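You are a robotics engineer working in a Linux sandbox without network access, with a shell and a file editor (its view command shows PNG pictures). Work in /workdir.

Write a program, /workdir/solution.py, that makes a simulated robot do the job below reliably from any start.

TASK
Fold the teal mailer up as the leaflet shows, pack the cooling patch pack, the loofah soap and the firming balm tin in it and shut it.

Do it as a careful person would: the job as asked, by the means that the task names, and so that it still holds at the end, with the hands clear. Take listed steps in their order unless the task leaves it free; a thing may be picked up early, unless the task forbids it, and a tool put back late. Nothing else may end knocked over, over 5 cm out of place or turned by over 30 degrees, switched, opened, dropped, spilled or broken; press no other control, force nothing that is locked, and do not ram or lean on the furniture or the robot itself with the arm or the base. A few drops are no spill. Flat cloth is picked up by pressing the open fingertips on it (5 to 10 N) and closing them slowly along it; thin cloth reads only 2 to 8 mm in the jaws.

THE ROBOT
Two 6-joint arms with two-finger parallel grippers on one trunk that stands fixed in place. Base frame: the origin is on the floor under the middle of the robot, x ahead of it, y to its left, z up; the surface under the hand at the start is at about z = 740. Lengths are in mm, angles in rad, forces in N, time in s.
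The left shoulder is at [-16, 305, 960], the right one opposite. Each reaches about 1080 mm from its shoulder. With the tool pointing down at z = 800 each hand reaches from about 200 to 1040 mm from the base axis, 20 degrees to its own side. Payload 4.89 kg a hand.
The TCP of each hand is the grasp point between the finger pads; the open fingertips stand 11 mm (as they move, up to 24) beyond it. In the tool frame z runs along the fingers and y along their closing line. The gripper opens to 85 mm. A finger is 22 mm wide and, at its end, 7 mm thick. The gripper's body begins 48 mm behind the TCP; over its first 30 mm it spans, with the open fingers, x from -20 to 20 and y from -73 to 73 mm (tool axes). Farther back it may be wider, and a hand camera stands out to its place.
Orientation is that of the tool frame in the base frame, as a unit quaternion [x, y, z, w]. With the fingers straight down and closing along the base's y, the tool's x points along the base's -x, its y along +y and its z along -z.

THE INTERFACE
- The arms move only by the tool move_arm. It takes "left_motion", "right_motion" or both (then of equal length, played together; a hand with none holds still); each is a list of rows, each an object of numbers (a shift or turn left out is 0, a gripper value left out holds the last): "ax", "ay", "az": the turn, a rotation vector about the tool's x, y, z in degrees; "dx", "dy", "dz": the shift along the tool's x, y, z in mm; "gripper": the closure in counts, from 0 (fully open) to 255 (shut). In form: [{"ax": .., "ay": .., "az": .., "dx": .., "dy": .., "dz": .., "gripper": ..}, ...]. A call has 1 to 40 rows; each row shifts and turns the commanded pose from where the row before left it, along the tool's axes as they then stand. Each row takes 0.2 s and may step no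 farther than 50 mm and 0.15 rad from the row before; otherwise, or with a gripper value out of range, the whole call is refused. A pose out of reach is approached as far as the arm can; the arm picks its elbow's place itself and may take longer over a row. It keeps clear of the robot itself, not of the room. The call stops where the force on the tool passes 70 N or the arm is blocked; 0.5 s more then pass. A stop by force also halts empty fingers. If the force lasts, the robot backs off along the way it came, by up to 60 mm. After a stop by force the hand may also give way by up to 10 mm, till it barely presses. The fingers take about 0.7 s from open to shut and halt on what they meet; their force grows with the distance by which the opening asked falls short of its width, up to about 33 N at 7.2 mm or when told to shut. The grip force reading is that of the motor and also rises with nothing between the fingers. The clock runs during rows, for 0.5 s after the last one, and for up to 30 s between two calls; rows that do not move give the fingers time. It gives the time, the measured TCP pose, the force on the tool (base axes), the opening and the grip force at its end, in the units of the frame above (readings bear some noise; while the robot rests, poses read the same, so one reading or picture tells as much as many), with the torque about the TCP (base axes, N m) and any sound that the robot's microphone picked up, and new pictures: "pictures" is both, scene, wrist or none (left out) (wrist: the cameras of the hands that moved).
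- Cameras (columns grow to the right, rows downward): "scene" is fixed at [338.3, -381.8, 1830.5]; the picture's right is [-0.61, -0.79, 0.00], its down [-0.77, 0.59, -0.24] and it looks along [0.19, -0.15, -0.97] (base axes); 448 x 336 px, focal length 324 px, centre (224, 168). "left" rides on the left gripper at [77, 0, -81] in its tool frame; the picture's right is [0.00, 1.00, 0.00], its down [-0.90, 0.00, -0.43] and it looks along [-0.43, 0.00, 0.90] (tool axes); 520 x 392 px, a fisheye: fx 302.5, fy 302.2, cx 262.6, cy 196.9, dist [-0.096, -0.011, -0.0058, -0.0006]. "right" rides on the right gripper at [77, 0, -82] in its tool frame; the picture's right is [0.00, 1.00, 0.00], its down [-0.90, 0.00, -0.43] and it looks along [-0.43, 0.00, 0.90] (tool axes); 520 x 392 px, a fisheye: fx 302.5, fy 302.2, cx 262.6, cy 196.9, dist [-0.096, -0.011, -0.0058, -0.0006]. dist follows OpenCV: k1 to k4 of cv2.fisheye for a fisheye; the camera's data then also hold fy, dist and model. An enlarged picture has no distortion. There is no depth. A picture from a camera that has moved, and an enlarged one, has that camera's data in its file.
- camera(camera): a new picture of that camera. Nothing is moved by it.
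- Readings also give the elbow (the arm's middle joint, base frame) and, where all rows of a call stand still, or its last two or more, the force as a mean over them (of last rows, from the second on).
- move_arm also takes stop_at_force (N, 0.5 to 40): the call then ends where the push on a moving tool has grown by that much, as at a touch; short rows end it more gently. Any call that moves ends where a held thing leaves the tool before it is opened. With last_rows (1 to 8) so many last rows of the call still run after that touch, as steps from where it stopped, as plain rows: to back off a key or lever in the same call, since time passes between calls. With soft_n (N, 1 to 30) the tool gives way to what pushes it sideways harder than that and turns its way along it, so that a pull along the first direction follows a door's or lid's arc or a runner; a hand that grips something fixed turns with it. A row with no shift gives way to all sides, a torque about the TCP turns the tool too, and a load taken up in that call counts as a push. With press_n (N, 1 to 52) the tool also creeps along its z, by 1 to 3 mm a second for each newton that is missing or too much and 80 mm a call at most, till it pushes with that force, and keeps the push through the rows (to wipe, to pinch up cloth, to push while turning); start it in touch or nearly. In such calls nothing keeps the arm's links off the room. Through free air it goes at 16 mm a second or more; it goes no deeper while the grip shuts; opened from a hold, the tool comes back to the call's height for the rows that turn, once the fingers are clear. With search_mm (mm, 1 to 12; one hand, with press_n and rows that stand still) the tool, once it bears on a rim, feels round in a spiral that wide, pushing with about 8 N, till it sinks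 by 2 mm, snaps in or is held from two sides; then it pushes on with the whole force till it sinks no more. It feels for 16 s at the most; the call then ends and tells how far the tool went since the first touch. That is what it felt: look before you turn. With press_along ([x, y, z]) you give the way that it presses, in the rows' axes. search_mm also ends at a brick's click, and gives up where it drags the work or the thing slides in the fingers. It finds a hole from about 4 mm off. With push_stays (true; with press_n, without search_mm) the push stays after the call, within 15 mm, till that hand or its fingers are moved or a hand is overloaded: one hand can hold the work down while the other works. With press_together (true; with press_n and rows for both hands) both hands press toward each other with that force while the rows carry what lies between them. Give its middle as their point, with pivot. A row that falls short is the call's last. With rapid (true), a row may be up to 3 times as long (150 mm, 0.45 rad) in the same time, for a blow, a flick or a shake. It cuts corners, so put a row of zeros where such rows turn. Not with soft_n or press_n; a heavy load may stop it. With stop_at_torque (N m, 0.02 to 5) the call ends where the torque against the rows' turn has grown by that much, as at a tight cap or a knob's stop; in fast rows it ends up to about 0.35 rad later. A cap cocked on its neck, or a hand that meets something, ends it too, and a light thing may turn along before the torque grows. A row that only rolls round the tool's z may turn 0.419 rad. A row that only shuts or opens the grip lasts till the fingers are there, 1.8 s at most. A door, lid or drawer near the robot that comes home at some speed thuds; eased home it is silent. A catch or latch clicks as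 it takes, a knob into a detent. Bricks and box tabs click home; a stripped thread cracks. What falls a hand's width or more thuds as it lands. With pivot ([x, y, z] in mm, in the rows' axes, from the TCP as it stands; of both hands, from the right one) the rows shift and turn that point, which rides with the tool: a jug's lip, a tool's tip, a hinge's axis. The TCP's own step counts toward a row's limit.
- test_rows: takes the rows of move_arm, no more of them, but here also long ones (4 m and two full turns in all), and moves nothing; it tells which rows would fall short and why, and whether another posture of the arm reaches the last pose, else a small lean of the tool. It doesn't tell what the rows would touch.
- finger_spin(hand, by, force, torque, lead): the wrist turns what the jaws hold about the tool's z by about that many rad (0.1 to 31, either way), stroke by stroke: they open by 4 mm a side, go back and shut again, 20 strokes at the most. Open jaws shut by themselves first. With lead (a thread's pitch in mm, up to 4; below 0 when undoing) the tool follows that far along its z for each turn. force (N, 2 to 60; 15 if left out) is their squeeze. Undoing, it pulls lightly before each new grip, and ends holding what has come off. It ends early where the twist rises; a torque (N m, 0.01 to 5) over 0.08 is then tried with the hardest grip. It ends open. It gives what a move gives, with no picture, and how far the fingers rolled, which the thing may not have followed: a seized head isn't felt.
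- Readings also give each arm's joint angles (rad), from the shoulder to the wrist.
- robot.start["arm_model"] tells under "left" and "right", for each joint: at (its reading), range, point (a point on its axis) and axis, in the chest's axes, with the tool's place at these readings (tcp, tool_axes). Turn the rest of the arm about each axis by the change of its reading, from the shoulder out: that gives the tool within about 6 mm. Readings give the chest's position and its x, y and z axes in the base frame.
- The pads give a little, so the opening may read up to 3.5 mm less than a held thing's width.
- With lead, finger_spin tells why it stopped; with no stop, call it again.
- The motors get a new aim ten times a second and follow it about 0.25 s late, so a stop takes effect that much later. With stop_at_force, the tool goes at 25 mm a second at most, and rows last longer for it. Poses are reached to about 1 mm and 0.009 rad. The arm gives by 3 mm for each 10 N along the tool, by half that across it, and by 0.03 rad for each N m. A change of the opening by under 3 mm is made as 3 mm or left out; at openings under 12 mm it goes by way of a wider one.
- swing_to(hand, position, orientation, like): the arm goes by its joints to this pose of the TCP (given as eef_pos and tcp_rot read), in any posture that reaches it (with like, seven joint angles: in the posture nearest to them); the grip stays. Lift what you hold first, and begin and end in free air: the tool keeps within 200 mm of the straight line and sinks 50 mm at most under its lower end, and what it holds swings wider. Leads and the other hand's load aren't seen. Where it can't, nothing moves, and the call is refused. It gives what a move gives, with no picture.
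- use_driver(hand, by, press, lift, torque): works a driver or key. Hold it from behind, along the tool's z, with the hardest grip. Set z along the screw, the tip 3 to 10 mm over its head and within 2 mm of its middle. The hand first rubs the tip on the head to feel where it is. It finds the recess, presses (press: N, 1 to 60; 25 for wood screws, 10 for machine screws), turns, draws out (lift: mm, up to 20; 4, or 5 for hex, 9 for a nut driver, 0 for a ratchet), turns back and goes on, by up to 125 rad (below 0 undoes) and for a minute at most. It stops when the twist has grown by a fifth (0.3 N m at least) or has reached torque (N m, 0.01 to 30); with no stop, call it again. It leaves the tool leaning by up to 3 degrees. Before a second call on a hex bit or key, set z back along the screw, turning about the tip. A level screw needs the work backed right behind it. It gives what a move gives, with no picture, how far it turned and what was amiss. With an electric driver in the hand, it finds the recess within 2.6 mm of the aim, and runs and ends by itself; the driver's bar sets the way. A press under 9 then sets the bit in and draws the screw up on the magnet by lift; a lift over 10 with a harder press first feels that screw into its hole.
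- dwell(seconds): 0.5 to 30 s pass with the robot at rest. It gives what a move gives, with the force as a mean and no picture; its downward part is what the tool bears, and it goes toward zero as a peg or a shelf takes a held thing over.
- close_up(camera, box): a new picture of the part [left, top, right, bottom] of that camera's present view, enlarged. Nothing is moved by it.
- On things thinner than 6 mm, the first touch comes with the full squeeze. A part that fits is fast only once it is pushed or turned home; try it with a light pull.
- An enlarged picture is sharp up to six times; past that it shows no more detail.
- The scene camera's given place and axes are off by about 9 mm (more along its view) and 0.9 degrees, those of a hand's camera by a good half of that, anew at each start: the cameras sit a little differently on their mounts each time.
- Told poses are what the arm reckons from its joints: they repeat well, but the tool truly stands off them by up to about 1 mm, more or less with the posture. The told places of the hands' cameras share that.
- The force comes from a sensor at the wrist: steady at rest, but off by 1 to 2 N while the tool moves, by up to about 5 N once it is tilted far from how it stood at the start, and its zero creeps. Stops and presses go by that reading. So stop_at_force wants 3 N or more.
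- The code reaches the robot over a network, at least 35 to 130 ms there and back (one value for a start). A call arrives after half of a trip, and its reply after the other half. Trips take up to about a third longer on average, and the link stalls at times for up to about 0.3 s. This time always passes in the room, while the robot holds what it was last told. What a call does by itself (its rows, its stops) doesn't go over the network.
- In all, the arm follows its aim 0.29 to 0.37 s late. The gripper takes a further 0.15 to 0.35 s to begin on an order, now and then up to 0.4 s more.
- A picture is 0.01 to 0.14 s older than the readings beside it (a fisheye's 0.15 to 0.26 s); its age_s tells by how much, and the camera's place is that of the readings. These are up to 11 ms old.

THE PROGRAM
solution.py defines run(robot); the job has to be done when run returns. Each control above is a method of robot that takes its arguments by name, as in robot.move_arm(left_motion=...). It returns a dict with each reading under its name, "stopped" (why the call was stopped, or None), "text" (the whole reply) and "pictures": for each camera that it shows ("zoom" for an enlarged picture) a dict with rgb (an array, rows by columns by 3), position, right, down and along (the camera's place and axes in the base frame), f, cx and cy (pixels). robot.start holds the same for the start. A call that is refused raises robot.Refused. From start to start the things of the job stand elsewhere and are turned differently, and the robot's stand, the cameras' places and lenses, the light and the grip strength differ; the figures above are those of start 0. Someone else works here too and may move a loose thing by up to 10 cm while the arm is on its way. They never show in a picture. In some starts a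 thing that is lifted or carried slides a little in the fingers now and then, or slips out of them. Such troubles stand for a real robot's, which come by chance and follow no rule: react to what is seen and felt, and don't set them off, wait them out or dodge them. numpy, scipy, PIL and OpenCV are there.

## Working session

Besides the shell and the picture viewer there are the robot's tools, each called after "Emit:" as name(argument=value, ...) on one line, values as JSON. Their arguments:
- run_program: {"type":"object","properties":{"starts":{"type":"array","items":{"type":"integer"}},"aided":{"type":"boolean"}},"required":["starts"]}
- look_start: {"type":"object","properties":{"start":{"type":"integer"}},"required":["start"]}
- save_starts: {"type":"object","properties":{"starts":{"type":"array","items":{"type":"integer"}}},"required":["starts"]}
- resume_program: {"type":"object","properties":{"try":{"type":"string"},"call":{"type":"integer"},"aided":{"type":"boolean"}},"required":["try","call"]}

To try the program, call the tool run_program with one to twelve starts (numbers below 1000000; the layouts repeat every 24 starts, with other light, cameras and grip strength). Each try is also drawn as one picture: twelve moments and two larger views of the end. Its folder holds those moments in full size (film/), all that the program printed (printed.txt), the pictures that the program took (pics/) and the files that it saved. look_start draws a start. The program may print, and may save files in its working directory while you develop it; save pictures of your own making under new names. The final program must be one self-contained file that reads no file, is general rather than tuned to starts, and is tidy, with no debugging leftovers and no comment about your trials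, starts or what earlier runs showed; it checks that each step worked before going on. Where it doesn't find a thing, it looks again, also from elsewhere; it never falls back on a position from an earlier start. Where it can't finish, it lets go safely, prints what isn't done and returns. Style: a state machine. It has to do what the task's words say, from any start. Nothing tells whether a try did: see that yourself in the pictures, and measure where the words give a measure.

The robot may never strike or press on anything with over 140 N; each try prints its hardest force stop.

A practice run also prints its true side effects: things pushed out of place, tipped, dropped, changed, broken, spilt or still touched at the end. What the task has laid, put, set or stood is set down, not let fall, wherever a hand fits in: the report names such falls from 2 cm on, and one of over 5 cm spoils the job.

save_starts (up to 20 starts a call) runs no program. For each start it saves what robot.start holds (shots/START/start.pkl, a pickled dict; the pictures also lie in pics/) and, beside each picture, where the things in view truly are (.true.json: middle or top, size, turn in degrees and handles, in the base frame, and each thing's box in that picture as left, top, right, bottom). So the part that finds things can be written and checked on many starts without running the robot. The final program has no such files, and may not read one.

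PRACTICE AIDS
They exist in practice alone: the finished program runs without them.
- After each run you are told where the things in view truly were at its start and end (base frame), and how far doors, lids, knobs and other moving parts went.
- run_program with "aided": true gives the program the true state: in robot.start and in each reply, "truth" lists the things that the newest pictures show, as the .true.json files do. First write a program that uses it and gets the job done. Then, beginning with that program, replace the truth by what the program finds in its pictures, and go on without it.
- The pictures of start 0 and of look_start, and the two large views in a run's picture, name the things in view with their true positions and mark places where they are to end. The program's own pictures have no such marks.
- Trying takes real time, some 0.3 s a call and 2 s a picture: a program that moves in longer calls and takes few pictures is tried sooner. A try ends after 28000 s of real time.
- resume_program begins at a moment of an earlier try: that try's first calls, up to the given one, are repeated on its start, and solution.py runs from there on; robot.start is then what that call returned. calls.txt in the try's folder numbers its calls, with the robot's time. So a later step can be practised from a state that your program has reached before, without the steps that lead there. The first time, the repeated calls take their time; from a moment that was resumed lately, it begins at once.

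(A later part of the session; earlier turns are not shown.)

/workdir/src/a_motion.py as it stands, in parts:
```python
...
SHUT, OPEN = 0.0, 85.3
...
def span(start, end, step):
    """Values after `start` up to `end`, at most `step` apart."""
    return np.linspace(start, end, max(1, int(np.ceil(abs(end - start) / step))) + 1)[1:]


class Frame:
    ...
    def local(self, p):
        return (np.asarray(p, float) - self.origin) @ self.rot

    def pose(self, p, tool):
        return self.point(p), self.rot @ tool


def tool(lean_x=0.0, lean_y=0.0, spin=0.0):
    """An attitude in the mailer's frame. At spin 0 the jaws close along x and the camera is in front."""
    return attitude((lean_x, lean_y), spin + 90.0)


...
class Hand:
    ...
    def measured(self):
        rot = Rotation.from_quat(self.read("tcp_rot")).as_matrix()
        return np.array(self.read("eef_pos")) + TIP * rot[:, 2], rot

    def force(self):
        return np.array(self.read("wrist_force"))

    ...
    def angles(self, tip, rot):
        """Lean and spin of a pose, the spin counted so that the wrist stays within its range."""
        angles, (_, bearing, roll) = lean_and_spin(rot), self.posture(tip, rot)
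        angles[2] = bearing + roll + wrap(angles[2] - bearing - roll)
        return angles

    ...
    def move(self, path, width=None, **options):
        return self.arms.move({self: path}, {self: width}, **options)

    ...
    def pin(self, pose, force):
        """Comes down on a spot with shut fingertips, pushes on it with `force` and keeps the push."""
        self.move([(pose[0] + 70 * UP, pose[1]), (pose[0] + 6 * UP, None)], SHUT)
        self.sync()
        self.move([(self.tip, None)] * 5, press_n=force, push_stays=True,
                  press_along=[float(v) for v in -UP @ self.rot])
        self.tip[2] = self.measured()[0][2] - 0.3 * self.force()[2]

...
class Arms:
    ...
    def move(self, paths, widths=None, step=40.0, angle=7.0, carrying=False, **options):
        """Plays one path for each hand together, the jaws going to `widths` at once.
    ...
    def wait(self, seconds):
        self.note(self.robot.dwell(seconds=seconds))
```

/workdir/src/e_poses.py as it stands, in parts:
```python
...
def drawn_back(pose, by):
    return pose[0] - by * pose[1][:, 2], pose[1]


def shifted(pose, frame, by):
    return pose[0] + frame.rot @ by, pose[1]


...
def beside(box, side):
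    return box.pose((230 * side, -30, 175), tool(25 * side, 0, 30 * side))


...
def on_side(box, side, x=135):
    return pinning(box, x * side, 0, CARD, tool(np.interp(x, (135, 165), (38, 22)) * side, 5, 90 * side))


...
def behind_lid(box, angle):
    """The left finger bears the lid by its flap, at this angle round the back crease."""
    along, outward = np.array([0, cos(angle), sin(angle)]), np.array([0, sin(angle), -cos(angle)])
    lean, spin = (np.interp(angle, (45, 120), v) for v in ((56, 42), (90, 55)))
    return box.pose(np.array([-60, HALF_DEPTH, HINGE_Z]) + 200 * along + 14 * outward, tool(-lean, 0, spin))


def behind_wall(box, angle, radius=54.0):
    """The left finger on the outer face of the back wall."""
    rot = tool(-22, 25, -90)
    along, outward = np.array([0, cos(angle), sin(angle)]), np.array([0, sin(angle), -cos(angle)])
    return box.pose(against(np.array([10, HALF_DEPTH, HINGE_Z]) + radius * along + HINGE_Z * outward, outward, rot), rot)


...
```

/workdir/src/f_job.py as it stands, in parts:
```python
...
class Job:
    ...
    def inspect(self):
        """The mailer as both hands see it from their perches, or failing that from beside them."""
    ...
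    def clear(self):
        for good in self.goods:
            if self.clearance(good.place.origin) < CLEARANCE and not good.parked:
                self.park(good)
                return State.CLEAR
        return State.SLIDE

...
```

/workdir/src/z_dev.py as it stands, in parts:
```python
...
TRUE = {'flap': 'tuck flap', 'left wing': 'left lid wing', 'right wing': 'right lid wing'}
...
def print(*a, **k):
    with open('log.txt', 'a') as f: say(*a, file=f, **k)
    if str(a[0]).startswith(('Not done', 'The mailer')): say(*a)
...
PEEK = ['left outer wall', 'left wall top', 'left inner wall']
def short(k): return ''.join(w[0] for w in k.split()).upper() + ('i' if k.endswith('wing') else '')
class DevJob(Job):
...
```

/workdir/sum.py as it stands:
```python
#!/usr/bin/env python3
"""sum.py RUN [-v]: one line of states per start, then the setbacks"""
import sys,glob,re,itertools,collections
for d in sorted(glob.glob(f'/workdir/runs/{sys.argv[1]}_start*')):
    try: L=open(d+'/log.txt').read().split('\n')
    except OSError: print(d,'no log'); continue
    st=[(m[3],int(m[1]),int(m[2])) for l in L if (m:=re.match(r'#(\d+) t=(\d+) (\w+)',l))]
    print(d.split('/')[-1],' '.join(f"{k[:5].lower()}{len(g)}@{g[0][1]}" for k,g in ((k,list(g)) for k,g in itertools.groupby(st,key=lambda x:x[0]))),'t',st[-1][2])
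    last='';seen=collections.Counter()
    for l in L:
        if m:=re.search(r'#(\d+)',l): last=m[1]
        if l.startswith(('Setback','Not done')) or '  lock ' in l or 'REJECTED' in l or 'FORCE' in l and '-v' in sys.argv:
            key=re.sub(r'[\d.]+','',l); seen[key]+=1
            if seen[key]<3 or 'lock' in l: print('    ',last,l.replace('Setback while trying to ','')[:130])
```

```bash
cd /workdir && cat src/c_vision.py; cat dev/w2.py
```

```text
# ---------------------------------------------------------------- seeing
MAP_CORNER, MAP_CELL, MAP_SHAPE = np.array([100.0, -1250.0]), 4.0, (530, 310)
EDGE_ON = 0.14                 # the edges of a panel seen at a flatter angle can't be told apart
MOUNT_DOUBT = np.array([4.0, 4.0, 4.0, 0.5, 0.5, 0.5])   # mm and degrees, in a camera's own axes


class View:
    """One picture, its colours sorted, and its camera. `mount` corrects the camera's told place."""

    def __init__(self, name, picture, mount):
        self.name, self.picture, self.mount = name, picture, mount
        self.position = np.array(picture["position"], float)
        self.axes = np.array([picture["right"], picture["down"], picture["along"]], float)
        self.rgb = picture["rgb"].astype(np.float32)
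        red, green, blue = cv2.split(cv2.GaussianBlur(self.rgb, (0, 0), 0.8))
        self.greenness = cv2.GaussianBlur(self.rgb[..., 1] - self.rgb[..., 0], (0, 0), 0.6)
        least, most = np.minimum(np.minimum(red, green), blue), np.maximum(np.maximum(red, green), blue)
        self.bright = np.percentile(least, 92)
        self.teal = (green > 1.35 * red + 5) & (blue > 0.8 * green) & (blue < 1.15 * green + 3)
        self.teal |= (green > 1.15 * red + 3) & (blue > 0.8 * green) & (blue < 1.5 * green) & (most < 0.45 * self.bright)
        self.pale = (least > 0.45 * self.bright) & (most < 1.35 * least) & (green > 0.9 * blue)
        rows, columns = np.indices(red.shape)
        by_fingers = (rows > picture["cy"] + 25) & (np.abs(columns - picture["cx"]) > 55) | (rows > picture["cy"] + 160)
        dull = ((green < red + 1) & ~by_fingers).astype(np.uint8)
        self.ground = self.pale | (cv2.morphologyEx(dull, cv2.MORPH_OPEN, np.ones((11, 11))) > 0)
        cast = [np.median(channel[self.pale] / green[self.pale].clip(1)) if self.pale.any() else 1.0 for channel in (red, blue)]
        red, blue = red / cast[0], blue / cast[1]

        def over(channel, other, share, least, in_glare):
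            return channel - other > np.minimum(share * other + least, in_glare)

        self.colours = {"blue": over(blue, red, 0.3, 8, 42) & over(blue, green, 0.22, 4, 24) & (green > 0.95 * red),
                        "yellow": over(red, blue, 0.5, 14, 55) & over(green, blue, 0.2, 6, 28) & (red > 1.03 * green),
                        "purple": over(red, green, 0.15, 7, 24) & over(blue, green, 0.35, 14, 45)}

    def pixels(self, points, mount=None):
        mount, lens = self.mount if mount is None else mount, self.picture
        x, y, z = np.moveaxis(((points - self.position) @ self.axes.T - mount[:3]) @ turn(mount[3:], 1.0), -1, 0)
        if lens.get("model") == "fisheye":
            off_axis = np.hypot(x, y) + 1e-9
            angle = np.arctan2(off_axis, z)
            bent = np.polyval([*lens["dist"][::-1], 1.0], np.minimum(angle, 1.2) ** 2)
            scale = angle * bent / off_axis
        else:
            scale = 1 / np.maximum(z, 1.0)
        return np.stack([lens["f"] * scale * x + lens["cx"], lens.get("fy", lens["f"]) * scale * y + lens["cy"]], -1)

    @staticmethod
    def sample(image, pixels):
        """The image's values at an array of pixels with two leading axes; 0 outside."""
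        return cv2.remap(image.astype(np.float32), pixels.astype(np.float32), None, cv2.INTER_LINEAR)

    def fill(self, faces):
        """The pixels that these flat faces cover."""
        covered = np.zeros(self.teal.shape, np.uint8)
        for face in faces:
            cv2.fillPoly(covered, [np.round(16 * self.pixels(face).clip(-2000, 2000)).astype(np.int32)], 1, shift=4)
        return covered > 0

    def from_above(self, image, height=0.0):
        """The image laid out on the map of the table's plane."""
        rows, columns = np.indices(MAP_SHAPE)
        x, y = np.moveaxis(MAP_CORNER + MAP_CELL * np.stack([columns, rows], -1), -1, 0)
        return self.sample(image, self.pixels(np.stack([x, y, np.full(x.shape, TABLE_Z + height)], -1)))

    def step_down(self, image, pixels, normals, reach, beyond=None):
        """Along each normal: how far from the pixel the image falls most steeply (nan if nowhere), and by how much."""
        offsets = np.arange(-reach - 3, reach + 3.1, 0.5)
        lines = pixels[:, None] + offsets[:, None] * normals[:, None]
        values = self.sample(image, lines)
        fall = values[:, 3:-9] - values[:, 9:-3]
        fall *= self.sample(np.ones(image.shape), lines[:, 12:]) > 0.99
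        if beyond is not None:
            fall *= beyond(lines)
        best, rows = (fall * (1 - 0.4 * np.abs(offsets[6:-6]) / reach)).argmax(1), np.arange(len(pixels))
        around = values[rows[:, None], best[:, None] + np.arange(13)]
        slopes = (around[:, :-1] - around[:, 1:]).clip(0) ** 2
        place = offsets[best] + 0.25 + 0.5 * (slopes @ np.arange(12)) / (slopes.sum(1) + 1e-9)
        return np.where(fall[rows, best] > 0, place, np.nan), fall[rows, best]


def improve(misses, values, prior, doubts, scale):
    """The values after robust Gauss-Newton steps for those that have a doubt."""
    free, values, miss = np.flatnonzero(doubts), values.copy(), misses(values)
    slopes = np.array([(misses(values + 0.05 * np.eye(len(values))[k]) - miss) / 0.05 for k in free])
    step = np.zeros(len(free))
    for _ in range(6):
        weights = 1 / (1 + ((miss + step @ slopes) / scale) ** 2) ** 2
        spread = np.linalg.inv((slopes * weights) @ slopes.T + np.diag(doubts[free] ** -2.0))
        step = spread @ ((prior - values)[free] / doubts[free] ** 2 - slopes @ (weights * miss))
    values[free] += step
    return values


class Mailer(Frame):
    """The mailer's place and the angles of its creases."""

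    def __init__(self, origin, yaw, angles=None):
        super().__init__((origin[0], origin[1], TABLE_Z), wrap(yaw))
        self.angles = {**dict.fromkeys(CREASES, 0.0), **(angles or {})}
        self.angles["lid"] = min(self.angles["lid"], 92.0)     # there it lies on the walls

    def bent(self, angles):
        return Mailer(self.origin, self.yaw, {**self.angles, **angles})

    def panels(self):
        return {name: (self.rot @ rot, self.point(shift)) for name, (rot, shift) in folded(self.angles).items()}

    def covers(self, view):
        return view.fill(at_height(FACES[name], z) @ rot.T + shift
                         for name, (rot, shift) in self.panels().items() for z in (0, CARD))

    def explains(self, views):
        """Pixels of teal that it covers in the views, less those of the table that it covers."""
        return sum(int(view.teal[covered].sum()) - int(view.pale[covered].sum())
                   for view in views for covered in [self.covers(view)])

    def scanned(self, views, crease):
        """The mailer with this crease at whatever angle suits the views best, the present one if they don't tell."""
        now = self.angles[crease]
        angle = max([now, *range(0, 121, 8)], key=lambda a: self.bent({crease: a}).explains(views) - 5 * abs(a - now))
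        return self.bent({crease: angle})

    def searched(self, views):
        """The mailer moved to where it suits the views best."""
        best = self
        for step in (48, 48, 24, 24, 12, 12, 6):
            moves = step * np.vstack([np.zeros(3), np.eye(3), -np.eye(3)])
            best = max((Mailer(best.origin + (x, y, 0), best.yaw + turned / 3, best.angles) for x, y, turned in moves),
                       key=lambda moved: moved.explains(views))
        return best

    def skyline(self, view, reach):
        """Points of its edges that stand against the ground: panels, flat places, normals and the pixels seen."""
        panels, names, points, pixels, normals = self.panels(), [], [], [], []
        for name, (own, outward) in RIMS.items():
            rot, shift = panels[name]
            facing = unit(view.position - at_height(own, HINGE_Z) @ rot.T - shift) @ rot[:, 2]
            if np.abs(facing).mean() < EDGE_ON:
                continue
            own = at_height(own, CARD * (facing > 0))
            here = view.pixels(own @ rot.T + shift)
            along = unit(view.pixels((own + at_height(outward[:, ::-1] * (1, -1), 0)) @ rot.T + shift) - here)
            across = along[:, ::-1] * (1, -1)
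            out = view.pixels((own + at_height(outward, 0)) @ rot.T + shift) - here
            names += [name] * len(own)
            points.append(own)
            pixels.append(here)
            normals.append(across * np.sign((across * out).sum(1, keepdims=True)))
        names, points, pixels, normals = np.array(names), np.vstack(points), np.vstack(pixels), np.vstack(normals)
        probes = pixels[:, None] + np.array([4.5, 8.0])[:, None] * normals[:, None]
        free = view.sample(self.covers(view), probes).max(1) < 0.2

        def teal_ends(lines):
            teal, ground = view.sample(view.teal, lines), view.sample(view.ground, lines + 1.5 * normals[:, None])
            return (teal[:, :-12] > 0.5) & (ground[:, 12:] > 0.5)

        offsets, _ = view.step_down(view.greenness, pixels, normals, reach, teal_ends)
        found = free & np.isfinite(offsets)
        return names[found], points[found], normals[found], (pixels + offsets[:, None] * normals)[found]

    def fitted(self, views, doubts, reaches=(24, 12, 6, 3), mounts=False):
        """The mailer moved and bent, within the doubts of its creases, till its edges lie on those in the views.

        With `mounts` the cameras' mounts are fitted too."""
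        names, cameras = list(doubts), sorted({view.name for view in views})
        first = {camera: 3 + len(names) + 6 * k for k, camera in enumerate(cameras)}
        prior = np.concatenate([[*self.origin[:2], self.yaw], [self.angles[name] for name in names],
                                np.zeros(6 * len(cameras))])
        spread = np.concatenate([[30.0, 30.0, 15.0], list(doubts.values()), np.tile(MOUNT_DOUBT * mounts, len(cameras))])
        values = prior.copy()
        for view in views:
            values[first[view.name]:][:6] = view.mount

        def mailer(v):
            return Mailer(v[:2], v[2], {**self.angles, **dict(zip(names, v[3:]))})

        def misses(v):
            panels, out = mailer(v).panels(), []
            for view, (owners, points, normals, seen) in zip(views, edges):
                places = np.zeros_like(points)
                for name in set(owners):
                    places[owners == name] = points[owners == name] @ panels[name][0].T + panels[name][1]
                out.append(((view.pixels(places, v[first[view.name]:][:6]) - seen) * normals).sum(1))
            return np.concatenate(out)

        for reach in reaches:
            edges = [mailer(values).skyline(view, reach) for view in views]
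            values = improve(misses, values, prior, spread, max(reach / 2, 1.5))
            for view in views:
                view.mount = values[first[view.name]:][:6]
        result = mailer(values)
        close = np.abs(misses(values)) < 1.5
        result.agreeing, result.agreement = int(close.sum()), close.sum() / (len(close) + 1)
        return result


def find_blank(views):
    """The flat blank, roughly, wherever it lies on the map; None if it isn't seen."""
    teal = sum(view.from_above(view.teal, CARD) for view in views)
    pale = sum(view.from_above(view.pale, CARD) for view in views)
    evidence, size = np.clip(2 * teal - pale, -1, 1), 161
    blank = flat_blank(MAP_CELL, size).astype(np.float32)
    ring = cv2.dilate(blank, np.ones((11, 11))) - blank
    padded, best = cv2.copyMakeBorder(evidence, *[size // 2] * 4, cv2.BORDER_CONSTANT), (-np.inf,)
    for yaw in range(-180, 180, 4):
        pattern = cv2.warpAffine(blank - 0.5 * ring, cv2.getRotationMatrix2D((size // 2,) * 2, -yaw, 1), (size, size))
        _, score, _, cell = cv2.minMaxLoc(cv2.matchTemplate(padded, pattern, cv2.TM_CCORR))
        best = max(best, (score, cell, yaw))
    return Mailer(MAP_CORNER + MAP_CELL * np.array(best[1]), best[2]) if best[0] > 0.55 * blank.sum() else None


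def find_table(views, on_it):
    """The table's frame, roughly: origin at its near left corner, x along the near edge. `on_it` is a point on it."""
    seen = sum(view.from_above(np.ones(view.teal.shape)) for view in views)
    top = sum(view.from_above(view.pale | view.teal) for view in views)
    level = np.where(seen > 0.5, 2 * (top > 0.4 * seen) - 1, 0).astype(np.float32)
    along, depths, best = np.arange(-900, 500, MAP_CELL), np.arange(-520, 440, MAP_CELL), (-np.inf,)
    for yaw in range(-130, 0):
        frame = Frame(on_it, yaw)
        grid = frame.origin[:2] + along[:, None] * frame.rot[:2, 0] + depths[:, None, None] * frame.rot[:2, 1]
        strip = View.sample(level, (grid - MAP_CORNER) / MAP_CELL)
        rise = rises(strip[:, np.abs(along) < 500].sum(1)) * (depths < 0)
        best = max(best, (rise.max(), yaw, rise.argmax(), strip), key=lambda found: found[0])
    strength, yaw, row, strip = best
    rise = rises(strip[row + 4:row + 100].sum(0)) * (along < -100)
    corner = along[rise.argmax()] if rise.max() > 250 else along[0]
    return Frame(Frame(on_it, yaw).point(corner, depths[row], 0), yaw) if strength > 600 else None


def rises(values, width=5):
    return np.convolve(values, [1] * width + [0] + [-1] * width, "same")


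def fit_table(table, views, near, reaches=(16, 8, 4)):
    """The table's frame set to its near edge as seen within 300 mm of a point; None if the edge isn't seen there."""
    middle = table.local(near)[0]
    points = np.array([(x, 0, 0) for x in np.arange(max(middle - 300, 20), middle + 300, 6.0)])

    def frame(v):
        return Frame(Frame(table.point(middle, v[0], 0), table.yaw + v[1]).point(-middle, 0, 0), table.yaw + v[1])

    def misses(v):
        return np.concatenate([((view.pixels(frame(v).point(points[found])) - seen[found]) * normals[found]).sum(1)
                               for view, (found, normals, seen) in zip(views, edges)])

    values = np.zeros(2)
    for reach in reaches:
        edges = []
        for view in views:
            pixels = view.pixels(frame(values).point(points))
            normals = unit(view.pixels(frame(values).point(points + (1, 0, 0))) - pixels)[:, ::-1] * (1, -1)
            normals *= np.sign(((view.pixels(frame(values).point(points - (0, 1, 0))) - pixels) * normals).sum(1))[:, None]
            offsets, fall = view.step_down(view.rgb[..., 1], pixels, normals, reach, lambda lines: (
                (view.sample(view.pale, lines[:, :-12]) > 0.5) & (view.sample(view.teal, lines[:, 12:]) < 0.5)))
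            edges.append((fall > 0.2 * view.bright, normals, pixels + offsets[:, None] * normals))
        values = improve(misses, values, np.zeros(2), np.array([30.0, 3.0]), reach / 3)
    return frame(values) if (np.abs(misses(values)) < 1.5).sum() >= 20 else None


class Good:
    """One of the things to be packed. A carton's top has a band of its colour along one edge; the tin's is all colour."""

    def __init__(self, name, colour, size, berth, end, leans):
        self.name, self.colour, self.berth, self.end, self.leans = name, colour, berth, end, leans
        self.length, self.width, self.height = size
        self.place = None          # a Frame under its middle, x along its length
        self.parked, self.inside, self.pushes = False, False, 4
        a, b = self.length / 2, self.width / 2
        self.is_round = a == b
        if self.is_round:          # points of the top's edges, the way it gets brighter there, and coloured points
            ring = np.array([(cos(t), sin(t)) for t in range(0, 360, 8)])
            self.edges, self.brighter, self.tinted = (a - 3.3) * ring, ring, (a - 6.5) * ring
        else:
            along = np.arange(4 - a, a - 3, 6.0)
            white, outward = rim(np.array([(a, b / 2), (-a, b / 2), (-a, -b), (a, -b)]), 4.0)
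            self.edges = np.vstack([white, [(x, b) for x in along] * 2])
            self.brighter = np.vstack([-outward, [(0, y) for y in (1, -1) for _ in along]])
            self.tinted = np.array([(x, y * b) for x in along for y in (0.6, 0.9)])

    def spotted(self, view, table):
        """Its place on the free part of the table, at one of the patches of its colour; None if it isn't seen."""
        mask = cv2.dilate((view.from_above(view.colours[self.colour], self.height) > 0.4).astype(np.uint8), None)
        _, _, stats, middles = cv2.connectedComponentsWithStats(mask)
        for k in np.argsort(-stats[1:, cv2.CC_STAT_AREA]) + 1:
            point = np.append(MAP_CORNER + MAP_CELL * middles[k], TABLE_Z)
            x, depth, _ = table.local(point)
            if 20 < stats[k, cv2.CC_STAT_AREA] < 700 and 0 < x < TABLE_WIDTH and 0 < depth < FREE_DEPTH + 30:
                if place := self.fitted(view, point):
                    return place
        return None

    def fitted(self, view, near, floor=TABLE_Z, reach=55):
        """Its place within `reach` of a point, by the edges and the colour of its top; None if nothing looks like it."""
        half = reach + 48
        y, x = np.indices((2 * half + 1,) * 2) - half
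        pixels = view.pixels(np.stack([near[0] + x, near[1] + y, np.full(x.shape, floor + self.height)], -1))
        down, right = np.gradient(cv2.GaussianBlur(np.log(view.sample(view.rgb, pixels) + 20).mean(2), (0, 0), 1.0))
        slopes = [(right * cos(t) + down * sin(t) - np.abs(down * cos(t) - right * sin(t))).clip(0) for t in range(0, 360, 15)]
        edginess = [slope / (slope + 0.025) for slope in slopes]
        tint = view.sample(view.colours[self.colour], pixels)

        def likeness(yaw, shifted_by):
            """For all places at once; `shifted_by` gives a map's values at an offset from these places."""
            rot = turn(UP, yaw)[:2, :2]
            ways = np.round(np.angle(self.brighter @ rot.T @ (1, 1j), deg=True) / 15).astype(int) % 24
            edges = np.mean([shifted_by(edginess[way], point) for way, point in zip(ways, self.edges @ rot.T)], 0)
            tinted = np.mean([shifted_by(tint, point) for point in self.tinted @ rot.T], 0)
            return edges * np.minimum(0.4 + 3 * tinted, 1.0)

        def best(yaws, shifted_by):
            maps = np.array([likeness(yaw, shifted_by) for yaw in yaws])
            k, row, column = np.unravel_index(maps.argmax(), maps.shape)
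            return maps.max(), yaws[k], np.array([column, row]) - maps.shape[1] // 2

        def coarse(image, point):
            column, row = np.round(point + 48).astype(int)
            return image[row:row + 2 * reach + 1, column:column + 2 * reach + 1]

        def fine(image, point):
            return cv2.getRectSubPix(image.astype(np.float32), (5, 5), tuple(half + middle + point))

        _, yaw, middle = best([0.0] if self.is_round else np.arange(0.0, 360, 4), coarse)
        score, yaw, step = best([0.0] if self.is_round else yaw + np.arange(-3.0, 3.1), fine)
        self.score = score
        return Frame((*(near[:2] + middle + step), floor), yaw) if score > 0.38 else None


def goods():
    """In the order of packing. The jaws fit only into the middle of the box: a good is set down at its berth, with
    the hand leaning so that it clears the lid and the front wall, and then pushed along to x = end."""
    return [Good("firming balm tin", "purple", (49, 49, 19), berth=(15, 26), end=56, leans=(18, 46)),
            Good("cooling patch pack", "blue", (75, 46, 18), berth=(-16, 4), end=-53, leans=(10, 34)),
            Good("loofah soap", "yellow", (66, 44, 20), berth=(8, -13), end=None, leans=(6, 22))]
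PEEK[:] = ['back wall', 'lid', 'flap', 'left wing', 'right wing', 'left back ear']
def pk(tag, h): JOB.robot.camera(camera='scene'); T = dict(JOB.robot.T); peek(tag, h) if 0 else print(tag, JOB.box.local(h.measured()[0]), h.force() @ JOB.box.rot, ' '.join(f"{short(k)}{T[TRUE.get(k, k)]['now']:.0f}" for k in PEEK if TRUE.get(k, k) in T)); JOB.robot.T.clear()
def back_wall(self):
    box, left, right = self.inspect(), self.left, self.right
    now = box.angles["back wall"]
    left.move([beside(box, -1), box.pose((-220, 120, 200), tool(-35))], SHUT)
    right.pin(on_side(box, 1, 165), 35); pk('pin', left)
    left.move([drawn_back(behind_lid(box, now - 15), 70)]); pk('pre', left)
    a0 = now - 22
    for a1 in (70, 100, 115, 125, 130, 135):
        left.move([behind_lid(box, a) for a in span(a0, a1, 7)], step=25); pk(f'a{a1}', left); a0 = a1
    left.move([behind_lid(box, a) for a in span(135, 58, 8)], step=25); pk('back', left)
    outside = shifted(behind_wall(box, 68), box, (0, 65, 0))
    left.move([shifted(outside, box, (-80, 0, 40)), outside], step=30); pk('outside', left)
    left.move([behind_wall(box, 68)], step=30); pk('68', left)
    left.move([behind_wall(box, a) for a in span(68, 100, 8)], step=7); pk('100', left)
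    left.move([behind_wall(box, a) for a in span(100, 130, 8)], step=7); pk('130', left)
    left.move([behind_wall(box, 149, 40.5)], step=7); pk('149', left)
    raise SystemExit
DevJob.back_wall = back_wall
```

```bash
cd /workdir && cat src/z_dev.py; cat build.py; ./sum.py 053 | head -60; grep -n "BACK_WALL" -A3 runs/053_start27/log.txt | head -40
```

```text
# ---------------------------------------------------------------- dev logging (not in the final file)
import pickle, json, traceback, time
np.set_printoptions(precision=1, suppress=True, linewidth=200)
TRUE = {'flap': 'tuck flap', 'left wing': 'left lid wing', 'right wing': 'right lid wing'}
RESUME = None
say = print
def print(*a, **k):
    with open('log.txt', 'a') as f: say(*a, file=f, **k)
    if str(a[0]).startswith(('Not done', 'The mailer')): say(*a)
STOP_AT = None
class Counting:
    def __init__(s, robot): s._r = robot; s.n = 0; s.T = {}; s.start = robot.start; s.Refused = robot.Refused; s.take(robot.start)
    def take(s, r):
        for t in r.get('truth') or []: s.T[t['name'].replace('teal mailer ', '')] = t
    def __getattr__(s, k):
        f = getattr(s._r, k)
        def g(**kw):
            s.n += 1; r = f(**kw); s.take(r)
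            if r.get('stopped') and 'as much as was asked' not in r['stopped']: print(f'   #{s.n} STOP', r['stopped'][:110])
            for l in r.get('text', '').split('\n'):
                if any(w in l.lower() for w in ('heard', 'out of reach')): print(f'   #{s.n} TXT', l[:160])
            for h in ('left', 'right'):
                F = np.array(r.get(h + '_wrist_force', [0, 0, 0]))
                if np.linalg.norm(F[:2]) > 16 or np.linalg.norm(F) > 50: print(f'   #{s.n} FORCE', h, F)
            return r
        return g
def peek(tag, *hands):
    J = JOB
    for h in hands: J.robot.T.clear() if h is hands[0] else None; J.robot.camera(camera=h.name)
    T = J.robot.T; m = T.get('teal mailer')
    print(f'  #{J.robot.n}', tag, ' '.join(f"{h.name[0]}:{J.box.local(h.measured()[0])} w{h.read('grip_width'):.1f} g{h.read('grip_force'):.0f} F{h.force() @ J.box.rot}" for h in hands),
          m and f"box {J.box.local(m['centre'])} {wrap(m['yaw'] - J.box.yaw):.0f}", ' '.join(f"{short(k)}{T[TRUE.get(k, k)]['now']:.0f}" for k in PEEK if TRUE.get(k, k) in T), 'clicks', J.arms.clicks)
PEEK = ['left outer wall', 'left wall top', 'left inner wall']
def short(k): return ''.join(w[0] for w in k.split()).upper() + ('i' if k.endswith('wing') else '')
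class DevJob(Job):
    def save(s, kind, **what):
        pickle.dump(dict(truth=dict(s.robot.T), **what), open(f'{kind}_{s.robot.n:03d}.pkl', 'wb'))
    def report(s, tag):
        b, T = s.box, s.robot.T; m = T.get('teal mailer')
        line = f"  #{s.robot.n} {tag} at {b.origin[:2]} {b.yaw:.1f} n={b.agreeing} {b.agreement:.2f}"
        if m: line += f" err {(b.origin[:2]-m['centre'][:2])@b.rot[:2,:2]} {wrap(b.yaw-m['yaw']):.1f}"
        for k in [k for k in CREASES if k not in s.fast]:
            e, t = b.angles.get(k, 0), T.get(TRUE.get(k, k), {}).get('now')
            if abs(e) > 3 or abs(t or 0) > 3: line += f" {short(k)}{e:.0f}" + ('' if t is None else f"/{t:.0f}")
        print(line)
    def accept(s, box, least):
        old, s.box = s.box, box; s.report('see'); s.box = old
        ok = Job.accept(s, box, least)
        if not ok: print('  REJECTED')
        return ok
    def recognise(s, views, least):
        s.save('rec', views=[(v.name, v.picture, v.mount) for v in views], box=(s.box.origin, s.box.yaw, s.box.angles), unsure=s.unsure)
        return Job.recognise(s, views, least)
    def calibrate(s, hand):
        v = Job.calibrate(s, hand); print('  mount', hand.name, np.round(s.mounts[hand.name], 2).tolist(), len(v))
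        s.save('cal', views=[(w.name, w.picture, w.mount) for w in v]); return v
    def lock(s, *a):
        w = a[2]; old = w.set_grip; ws = []
        def sg(width, rows=5):
            r = old(width, rows)
            if width == SHUT: ws.append(f"{w.read('grip_width'):.0f}" + '*' * s.arms.clicks)
            return r
        w.set_grip = sg
        try: r = Job.lock(s, *a)
        finally: del w.set_grip
        print('  lock', r, *ws); return r
    def memory(s, state):
        fr = lambda f: f and [round(float(v), 2) for v in (*f.origin, f.yaw)]
        return dict(state=state, n=s.robot.n, mounts={k: np.round(v, 3).tolist() for k, v in s.mounts.items()}, table=fr(s.arms.table), edge=fr(s.at_edge),
                    work=fr(s.at_work), box=fr(s.box), angles=s.box and {k: round(float(v), 1) for k, v in s.box.angles.items()}, unsure=s.unsure, locked=sorted(s.locked), fast=s.fast,
                    goods={g.colour: (fr(g.place), g.parked, bool(g.inside), g.pushes) for g in s.goods}, widths=[h.width for h in s.arms.both])
    def recall(s, m):
        s.robot.n = m['n']; s.mounts = {k: np.array(v) for k, v in m['mounts'].items()}
        s.arms.table = Frame(m['table'][:3], m['table'][3]); s.at_edge = Mailer(m['edge'][:3], m['edge'][3]); s.at_work = Mailer(m['work'][:3], m['work'][3])
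        s.box = Mailer(m['box'][:3], m['box'][3], m['angles']); s.unsure = m['unsure']; s.locked = set(m['locked'])
        s.fast = m.get('fast', {})
        if isinstance(m['goods'], list): m['goods'] = dict(zip(('blue', 'purple', 'yellow'), m['goods']))
        for g in s.goods: p, *rest = m['goods'][g.colour]; g.place = Frame(p[:3], p[3]); g.parked, g.inside, g.pushes = rest
        for h, w in zip(s.arms.both, m['widths']): h.width = w
        return State[m['state']]
def wrapped(name):
    def state(s):
        if STOP_AT == name: raise SystemExit
        print(f"#{s.robot.n} t={s.arms.last['clock']:.0f} {name}")
        open('memory.txt', 'a').write(json.dumps(s.memory(name)) + '\n')
        return getattr(Job, name.lower())(s)
    return state
for st in list(State)[:-1]: setattr(DevJob, st.name.lower(), wrapped(st.name))
_fit = Good.fitted
def good_fitted(g, view, near, floor=TABLE_Z, reach=55):
    f = _fit(g, view, near, floor, reach); t = JOB.robot.T.get(g.name)
    if not f and floor > TABLE_Z and not (t and JOB.within(np.array(t['centre']))): return f
    JOB.save('good' + g.colour, views=[(view.name, view.picture, view.mount)], near=near, floor=floor, name=g.name)
    print(f"  #{JOB.robot.n} {g.colour} {g.score:.2f}", f and (JOB.box.local(f.origin)[:2] if floor > TABLE_Z else f.origin[:2]), f and round(wrap(f.yaw - JOB.box.yaw * (floor > TABLE_Z))),
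          *(['err', f.origin[:2] - t['centre'][:2], 0 if g.is_round else round(wrap(f.yaw - t['yaw'])), 'z', t['centre'][2]] if f and t else []))
    return f
Good.fitted = good_fitted
def run(robot):
    global JOB
    JOB = DevJob(Counting(robot))
    try: JOB.run(JOB.recall(RESUME) if RESUME else State.SURVEY)
    except SystemExit: pass
    print('cpu', round(time.process_time()))
#!/usr/bin/env python3
"""build.py [final] [resume RUN N] [stop STATE] [extra FILE]"""
import sys,glob,json
a=sys.argv[1:]
s=''.join(open(f).read() for f in sorted(glob.glob('/workdir/src/[a-y]_*.py')))
if 'final' not in a:
    s+=open('/workdir/src/z_dev.py').read()
    if 'resume' in a:
        run,n=a[a.index('resume')+1:][:2]
        m=[json.loads(l) for f in glob.glob(f'/workdir/runs/{run}*/**/memory.txt',recursive=True) for l in open(f)]
        m=[x for x in m if x['n']==int(n)][0]; s+=f'RESUME = {m!r}\n'; print(m['state'])
    if 'stop' in a: s+=f"STOP_AT = {a[a.index('stop')+1]!r}\n"
    if 'extra' in a: s+=open(a[a.index('extra')+1]).read()
open('/workdir/solution.py','w').write(s); compile(s,'solution.py','exec'); print(len(s.split('\n')),'lines')
053_start26 surve1@0 clear3@12 slide6@32 lift_2@73 front2@89 back_2@101 drag2@116 ears3@126 sides3@158 pack6@212 wings3@271 flap2@298 lid2@313 t 772
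     179   lock True 9 9
     203   lock True 9 10**
053_start27 surve1@0 clear3@12 slide6@33 lift_2@77 front2@93 back_2@105 drag2@120 ears3@130 sides7@162 t 483
     186 roll both sides over till they lock: a pose is out of reach
     192 roll both sides over till they lock: the right side is left half rolled
     198 roll both sides over till they lock: the right side is left half rolled
     198 roll both sides over till they lock: the right side is left half rolled
     198 roll both sides over till they lock: the right side is left half rolled
     198 roll both sides over till they lock: the right side is left half rolled
     198 roll both sides over till they lock: the right side is left half rolled
     198 Not done: roll both sides over till they lock; pack the goods; fold the lid's wings in; bend the flap; shut the lid
053_start28 surve1@0 clear3@12 slide6@32 lift_2@72 front2@88 back_2@100 drag2@115 ears3@125 sides3@157 pack6@212 wings3@271 flap2@298 lid3@313 t 784
     179   lock True 9 9
     203   lock True 9 10**
053_start32 surve1@0 clear3@12 slide5@33 lift_2@71 front2@87 back_2@99 drag2@114 ears3@124 sides7@156 t 464
     173 roll both sides over till they lock: a pose is out of reach
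     179 roll both sides over till they lock: the right side is left half rolled
     185   REJECTED
     189 roll both sides over till they lock: the right side is left half rolled
     189 roll both sides over till they lock: the right side is left half rolled
     189 roll both sides over till they lock: the right side is left half rolled
     189 roll both sides over till they lock: the right side is left half rolled
     189 roll both sides over till they lock: the right side is left half rolled
     189 Not done: roll both sides over till they lock; pack the goods; fold the lid's wings in; bend the flap; shut the lid
053_start38 surve1@0 clear3@12 slide6@33 lift_2@83 front2@99 back_2@111 drag2@126 ears3@136 sides3@168 pack7@223 wings3@298 flap2@325 lid2@340 t 851
     190   lock True 9 9
     214   lock True 9 10**
     277 pack the goods: stopped in row 6 (left hand): the held thing left the tool; the commanded pose is now the measured one
053_start44 surve1@0 clear3@12 slide3@35 lift_2@61 front2@77 back_2@89 drag2@104 ears3@114 sides3@146 pack6@201 wings3@261 flap2@288 lid2@303 t 755
     168   lock True 9 9
     192   lock True 9 10**
053_start45 surve1@0 clear2@12 slide4@22 lift_2@51 front2@67 back_2@79 drag2@94 ears3@104 sides4@136 pack8@258 wings3@343 flap2@370 lid2@385 t 953
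     136   lock False 3 3 3 3 3 3 3 3 3 3 3 3 3
     225   lock True 9 9 9 9
     249   lock True 9 10**
     268 pack the goods: stopped in row 2 (right hand): the held thing left the tool; the commanded pose is now the measured one
     319 pack the goods: the loofah soap doesn't sit square in the jaws
053_start46 surve1@0 clear2@12 slide4@22 lift_2@49 front2@65 back_2@77 drag2@92 ears3@102 sides3@134 pack6@190 wings3@250 flap2@277 lid2@292 t 708
     156   lock True 9 9
     181   lock True 20 10 10**
44:#105 t=250 BACK_WALL
45:#117 t=300 BACK_WALL
46-  #120 see at [ 592.6 -106.9] -45.9 n=190 0.83 err [0.4 0.5] 0.1 FW78/79 BW93/86 L10/21 F5/1 LBE-5/-3 RBE-4/-3
47-#120 t=302 DRAG
48-#127 t=316 DRAG
```

```bash
cd /workdir && cat > dev/w3.py <<'EOF'
PEEK[:] = ['back wall', 'lid', 'flap', 'left wing', 'right wing', 'left back ear']
def pk(tag, h): JOB.robot.camera(camera='scene'); T = dict(JOB.robot.T); print(tag, JOB.box.local(h.measured()[0]), h.force() @ JOB.box.rot, ' '.join(f"{short(k)}{T[TRUE.get(k, k)]['now']:.0f}" for k in PEEK if TRUE.get(k, k) in T)); JOB.robot.T.clear()
def back_wall(self):
    box, left, right = self.inspect(), self.left, self.right
    now = box.angles["back wall"]
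    left.move([beside(box, -1), box.pose((-220, 120, 200), tool(-35))], SHUT)
    right.pin(on_side(box, 1, 165), 35); pk('pin', left)
    left.move([drawn_back(behind_lid(box, now - 15), 70)]); pk('pre', left)
    left.move([behind_lid(box, a) for a in (*span(now - 22, 135, 7), *span(135, 58, 8))], step=25); pk('swept', left)
    outside = shifted(behind_wall(box, 68), box, (0, 65, 0))
    left.move([shifted(outside, box, (-80, 0, 40)), outside, behind_wall(box, 68)], step=30); pk('68', left)
    left.move([behind_wall(box, a) for a in span(68, 130, 8)] + [behind_wall(box, 149, 40.5)], step=7); pk('149', left)
    self.arms.wait(8); pk('held', left)
    left.move([behind_wall(box, a) for a in span(140, 76, 12)] + [outside], step=20); pk('out', left)
    left.move([shifted(outside, box, (-180, 0, 110)), beside(box, -1)]); pk('away', left)
    raise SystemExit
DevJob.back_wall = back_wall
EOF
./build.py resume 053_start27 105 extra dev/w3.py
```

```text
BACK_WALL
1770 lines
```

Emit:
resume_program(try="053_start27", call=105, aided=true)

```text
start 27: the program ran to its end; ended at 339 s after 39 calls; force stops 1, the hardest at 70 N; side effects: kit box right inner is still touched; picture: runs/055_start27/film.png
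truly, at the start (base frame, mm): teal mailer middle [766.0, -60.0, 741.0], turned -154.0 degrees; cooling patch pack middle [610.0, 188.0, 749.0], turned -83.0 degrees; teal mailer inside top [768.0, -64.0, 743.0], turned -154.0 degrees; loofah soap middle [520.0, 115.0, 750.0], turned 171.0 degrees; firming balm tin middle [1009.0, -318.0, 749.0], turned 73.0 degrees; wiring chart middle [803.0, 351.0, 873.0], turned 135.0 degrees; teal mailer right inner wall middle [595.0, -145.0, 741.0], turned to 0.0 degrees (shut 90.0, open 0.0); teal mailer right wall top middle [625.0, -131.0, 741.0], turned to 0.0 degrees (shut 90.0, open 0.0); teal mailer right outer wall middle [655.0, -115.0, 741.0], turned to -0.0 degrees (shut 90.0, open 0.0); teal mailer right back ear middle [701.0, -188.0, 741.0], turned to 0.0 degrees (shut 90.0, open 0.0); teal mailer right front ear middle [625.0, -35.0, 741.0], turned to -0.0 degrees (shut 90.0, open 0.0); teal mailer front wall middle [727.0, 17.0, 741.0], turned to 0.0 degrees (shut 90.0, open 0.0); teal mailer left front ear middle [830.0, 68.0, 741.0], turned to -0.0 degrees (shut 90.0, open 0.0); teal mailer right lid wing middle [750.0, -262.0, 741.0], turned to 0.0 degrees (shut 90.0, open 0.0); teal mailer back wall middle [805.0, -138.0, 741.0], turned to -0.0 degrees (shut 90.0, open 0.0); teal mailer left outer wall middle [877.0, -5.0, 741.0], turned to -0.0 degrees (shut 90.0, open 0.0)
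truly, at the end (base frame, mm): teal mailer middle [603.0, -128.0, 742.0], turned -45.0 degrees; cooling patch pack middle [577.0, 289.0, 749.0], turned -14.0 degrees; teal mailer inside top [606.0, -125.0, 743.0], turned -45.0 degrees; loofah soap middle [427.0, 228.0, 750.0], turned 153.0 degrees; firming balm tin middle [1009.0, -318.0, 749.0], turned 73.0 degrees; teal mailer right wall top middle [714.0, -239.0, 741.0], turned to -0.5 degrees (shut 90.0, open 0.0); teal mailer right inner wall middle [738.0, -263.0, 741.0], turned to 0.6 degrees (shut 90.0, open 0.0); teal mailer right outer wall middle [690.0, -215.0, 742.0], turned to 0.0 degrees (shut 90.0, open 0.0); teal mailer right back ear middle [727.0, -166.0, 770.0], turned to -0.7 degrees (shut 90.0, open 0.0); teal mailer right front ear middle [640.0, -253.0, 770.0], turned to -0.9 degrees (shut 90.0, open 0.0); teal mailer right lid wing middle [726.0, -152.0, 857.0], turned to 0.0 degrees (shut 90.0, open 0.0); teal mailer front wall middle [559.0, -171.0, 771.0], turned to 80.4 degrees (shut 90.0, open 0.0); teal mailer back wall middle [645.0, -85.0, 772.0], turned to 82.8 degrees (shut 90.0, open 0.0); teal mailer left lid wing middle [578.0, -4.0, 857.0], turned to 0.3 degrees (shut 90.0, open 0.0); teal mailer left inner wall middle [468.0, 7.0, 742.0], turned to 0.3 degrees (shut 90.0, open 0.0); teal mailer lid middle [652.0, -78.0, 857.0], turned to 1.1 degrees (shut 90.0, open 0.0)
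truly, parts that move: teal mailer right inner wall turns from 90 (shut) to 0 (open) degrees: 0 at the start, 0 to 0.6 on the way, 0.6 at the end; teal mailer right wall top turns from 90 (shut) to 0 (open) degrees: 0 at the start, -0.5 to 0 on the way, -0.5 at the end; teal mailer right outer wall turns from 90 (shut) to 0 (open) degrees: -0 at the start, -0 to 0.1 on the way, 0 at the end; teal mailer right back ear turns from 90 (shut) to 0 (open) degrees: 0 at the start, -13.6 to 0.3 on the way, -0.7 at the end; teal mailer right front ear turns from 90 (shut) to 0 (open) degrees: -0 at the start, -1.1 to -0 on the way, -0.9 at the end; teal mailer front wall turns from 90 (shut) to 0 (open) degrees: 0 at the start, 0 to 80.9 on the way, 80.4 at the end; teal mailer left front ear turns from 90 (shut) to 0 (open) degrees: -0 at the start, -1.1 to -0 on the way, -1.1 at the end; teal mailer right lid wing turns from 90 (shut) to 0 (open) degrees: 0 at the start, 0 to 0 on the way, 0 at the end
```

```bash
cd /workdir && cat runs/055_start27/log.txt; cat runs/054_start27/log.txt; sed -n 95,125p runs/053_start27/calls.txt | cut -c1-220; sed -n 100,140p runs/055_start27/calls.txt | cut -c1-220
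```

```text
  #108 see at [ 591.6 -106.8] -46.1 n=341 0.94 err [ 0.3 -0.8] -0.1 FW81/81 BW36
pin [-221.9  120.   200.8] [ 0.  -2.1  0.3] BW37 L1 F1 LWi0 RWi0 LBE0
pre [-120.2  249.    99.1] [ 0.1 -2.8  1.1] BW37 L1 F1 LWi0 RWi0
swept [-61.7 174.9 163.7] [-0.1 -2.4  1.1] L1 F1 LWi0 RWi0 LBE0
   #117 STOP stopped in row 29 (left hand): the force on the tool passed its limit at 70 N (the readings are from after the
Setback while trying to fold the back wall up: stopped in row 29 (left hand): the force on the tool passed its limit at 70 N (the readings are from after the stop); the commanded pose is now the measured one
  #126 see at [ 602.  -128.8] -45.3 n=311 0.96 err [ 0.6 -0.6] -0.3 FW81/80 BW51/53
pin [-221.2  118.3  201.7] [-0.1 -2.   0.1] BW53 L0 F1 LWi0 RWi0 LBE0
pre [-119.7  226.2  150.2] [-0.6 -2.5  0.7] BW53 L0 F1 LWi0 RWi0
swept [-61.5 174.2 164.6] [-1.  -3.   0.6] L1 F1 LWi0 RWi0 LBE0
68 [ 9.1 86.8 48.1] [ 1.3 -0.3 -0.5] BW87 L2 F1 LWi0 RWi0 LBE0
149 [10.2 28.  33.8] [ 1.8  1.8 14.4] BW139 L1 LWi0 RWi0 LBE-4
held [10.4 26.8 31.6] [ 1.6  0.6 10. ] BW143 L1 LWi0 RWi0 LBE-14
out [  8.4 151.7  48.4] [ 0.7 -0.4  0.3] BW83 L1 F1 LWi0 RWi0 LBE-1
away [-229.8  -31.3  174.7] [ 0.9 -0.1  0.5] BW83 L1 LWi0 RWi0
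cpu 1
  #108 see at [ 591.7 -106.8] -46.1 n=340 0.94 err [ 0.4 -0.8] -0.1 FW81/81 BW36
pin [-222.1  119.8  200.7] [ 0.1 -2.5  0.6] BW37 L1 F1 LWi0 RWi0 LBE0
pre [-119.2  249.3   99.2] [-0.  -3.5  0.7] BW37 L1 F1 LWi0 RWi0
a70 [-61.3 138.7 184.9] [-0.3 -1.6 -0.4] L4 F1 LWi0 RWi0 LBE0
a100 [-61.1  36.7 200.9] [-0.1 -1.1  0.4] BW94 L8 F1 LWi0 RWi0
a115 [-60.8 -14.8 188.8] [ 0.4 -0.6  0.1] BW109 L8 F1 LWi0 RWi0
a125 [-60.5 -45.8 173.5] [ 0.4 -0.9  0.5] L8 F1 LWi0 RWi0
a130 [-61.  -60.7 163.7] [ 0.3 -0.7  0.9] L7 F1 LWi0 RWi0
a135 [-61.1 -74.2 153.2] [ 1.4 -0.9  1.7] L7 F1 LWi0 RWi0
back [-61.1 174.9 164. ] [-0.6 -2.8  0.9] L1 F1 LWi0 RWi0 LBE0
outside [  9.1 150.8  48.1] [ 1.3 -0.1  0.2] BW63 L1 F1 LWi0 RWi0 LBE0
68 [ 9.2 86.4 48.2] [1.1 0.4 0. ] BW86 L1 F1 LWi0 RWi0 LBE0
100 [ 8.7 57.7 56.5] [ 0.9  0.7 -0.4] BW98 L2 F1 LWi0 RWi0 LBE0
130 [ 9.2 28.7 48.5] [1.2 2.7 0.4] BW128 L2 LWi0 RWi0 LBE0
149 [ 9.9 26.8 34.6] [ 0.3  2.5 13.3] BW139 L1 LWi0 RWi0 LBE-4
cpu 1
95 221.3 s move_arm
96 223.0 s move_arm
97 224.5 s move_arm
98 230.3 s move_arm
99 238.0 s dwell
100 242.7 s move_arm
101 244.0 s move_arm
102 245.0 s move_arm
103 250.2 s move_arm
104 250.2 s camera
105 250.3 s camera
106 253.6 s move_arm
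107 255.7 s move_arm
108 257.4 s move_arm
109 261.7 s move_arm
110 270.3 s move_arm
111 277.4 s move_arm
112 281.9 s move_arm
113 290.4 s dwell
114 293.3 s move_arm
115 297.1 s move_arm
116 298.4 s move_arm
117 299.5 s move_arm
118 302.1 s move_arm
119 302.1 s camera
120 302.2 s camera
121 304.9 s move_arm
122 306.6 s move_arm
123 308.1 s move_arm
124 310.5 s move_arm
125 312.8 s move_arm
100 242.7 s move_arm
101 244.0 s move_arm
102 245.0 s move_arm
103 250.2 s move_arm
104 250.2 s camera
105 250.3 s camera
106 251.6 s move_arm
107 251.7 s camera
108 251.8 s camera
109 255.0 s move_arm
110 257.6 s move_arm
111 259.3 s move_arm
112 259.4 s camera
113 263.0 s move_arm
114 263.1 s camera
115 272.6 s move_arm
116 272.6 s camera
117 279.0 s move_arm
118 282.1 s move_arm
119 283.6 s move_arm
120 284.8 s move_arm
121 286.9 s move_arm
122 288.4 s move_arm
123 290.0 s move_arm
124 292.3 s move_arm
125 292.3 s camera
126 292.4 s camera
127 295.6 s move_arm
128 297.7 s move_arm
129 299.4 s move_arm
130 299.4 s camera
131 303.0 s move_arm
132 303.1 s camera
133 312.2 s move_arm
134 312.2 s camera
135 319.3 s move_arm
136 319.4 s camera
137 323.9 s move_arm
138 323.9 s camera
139 332.5 s dwell
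140 332.5 s camera
```

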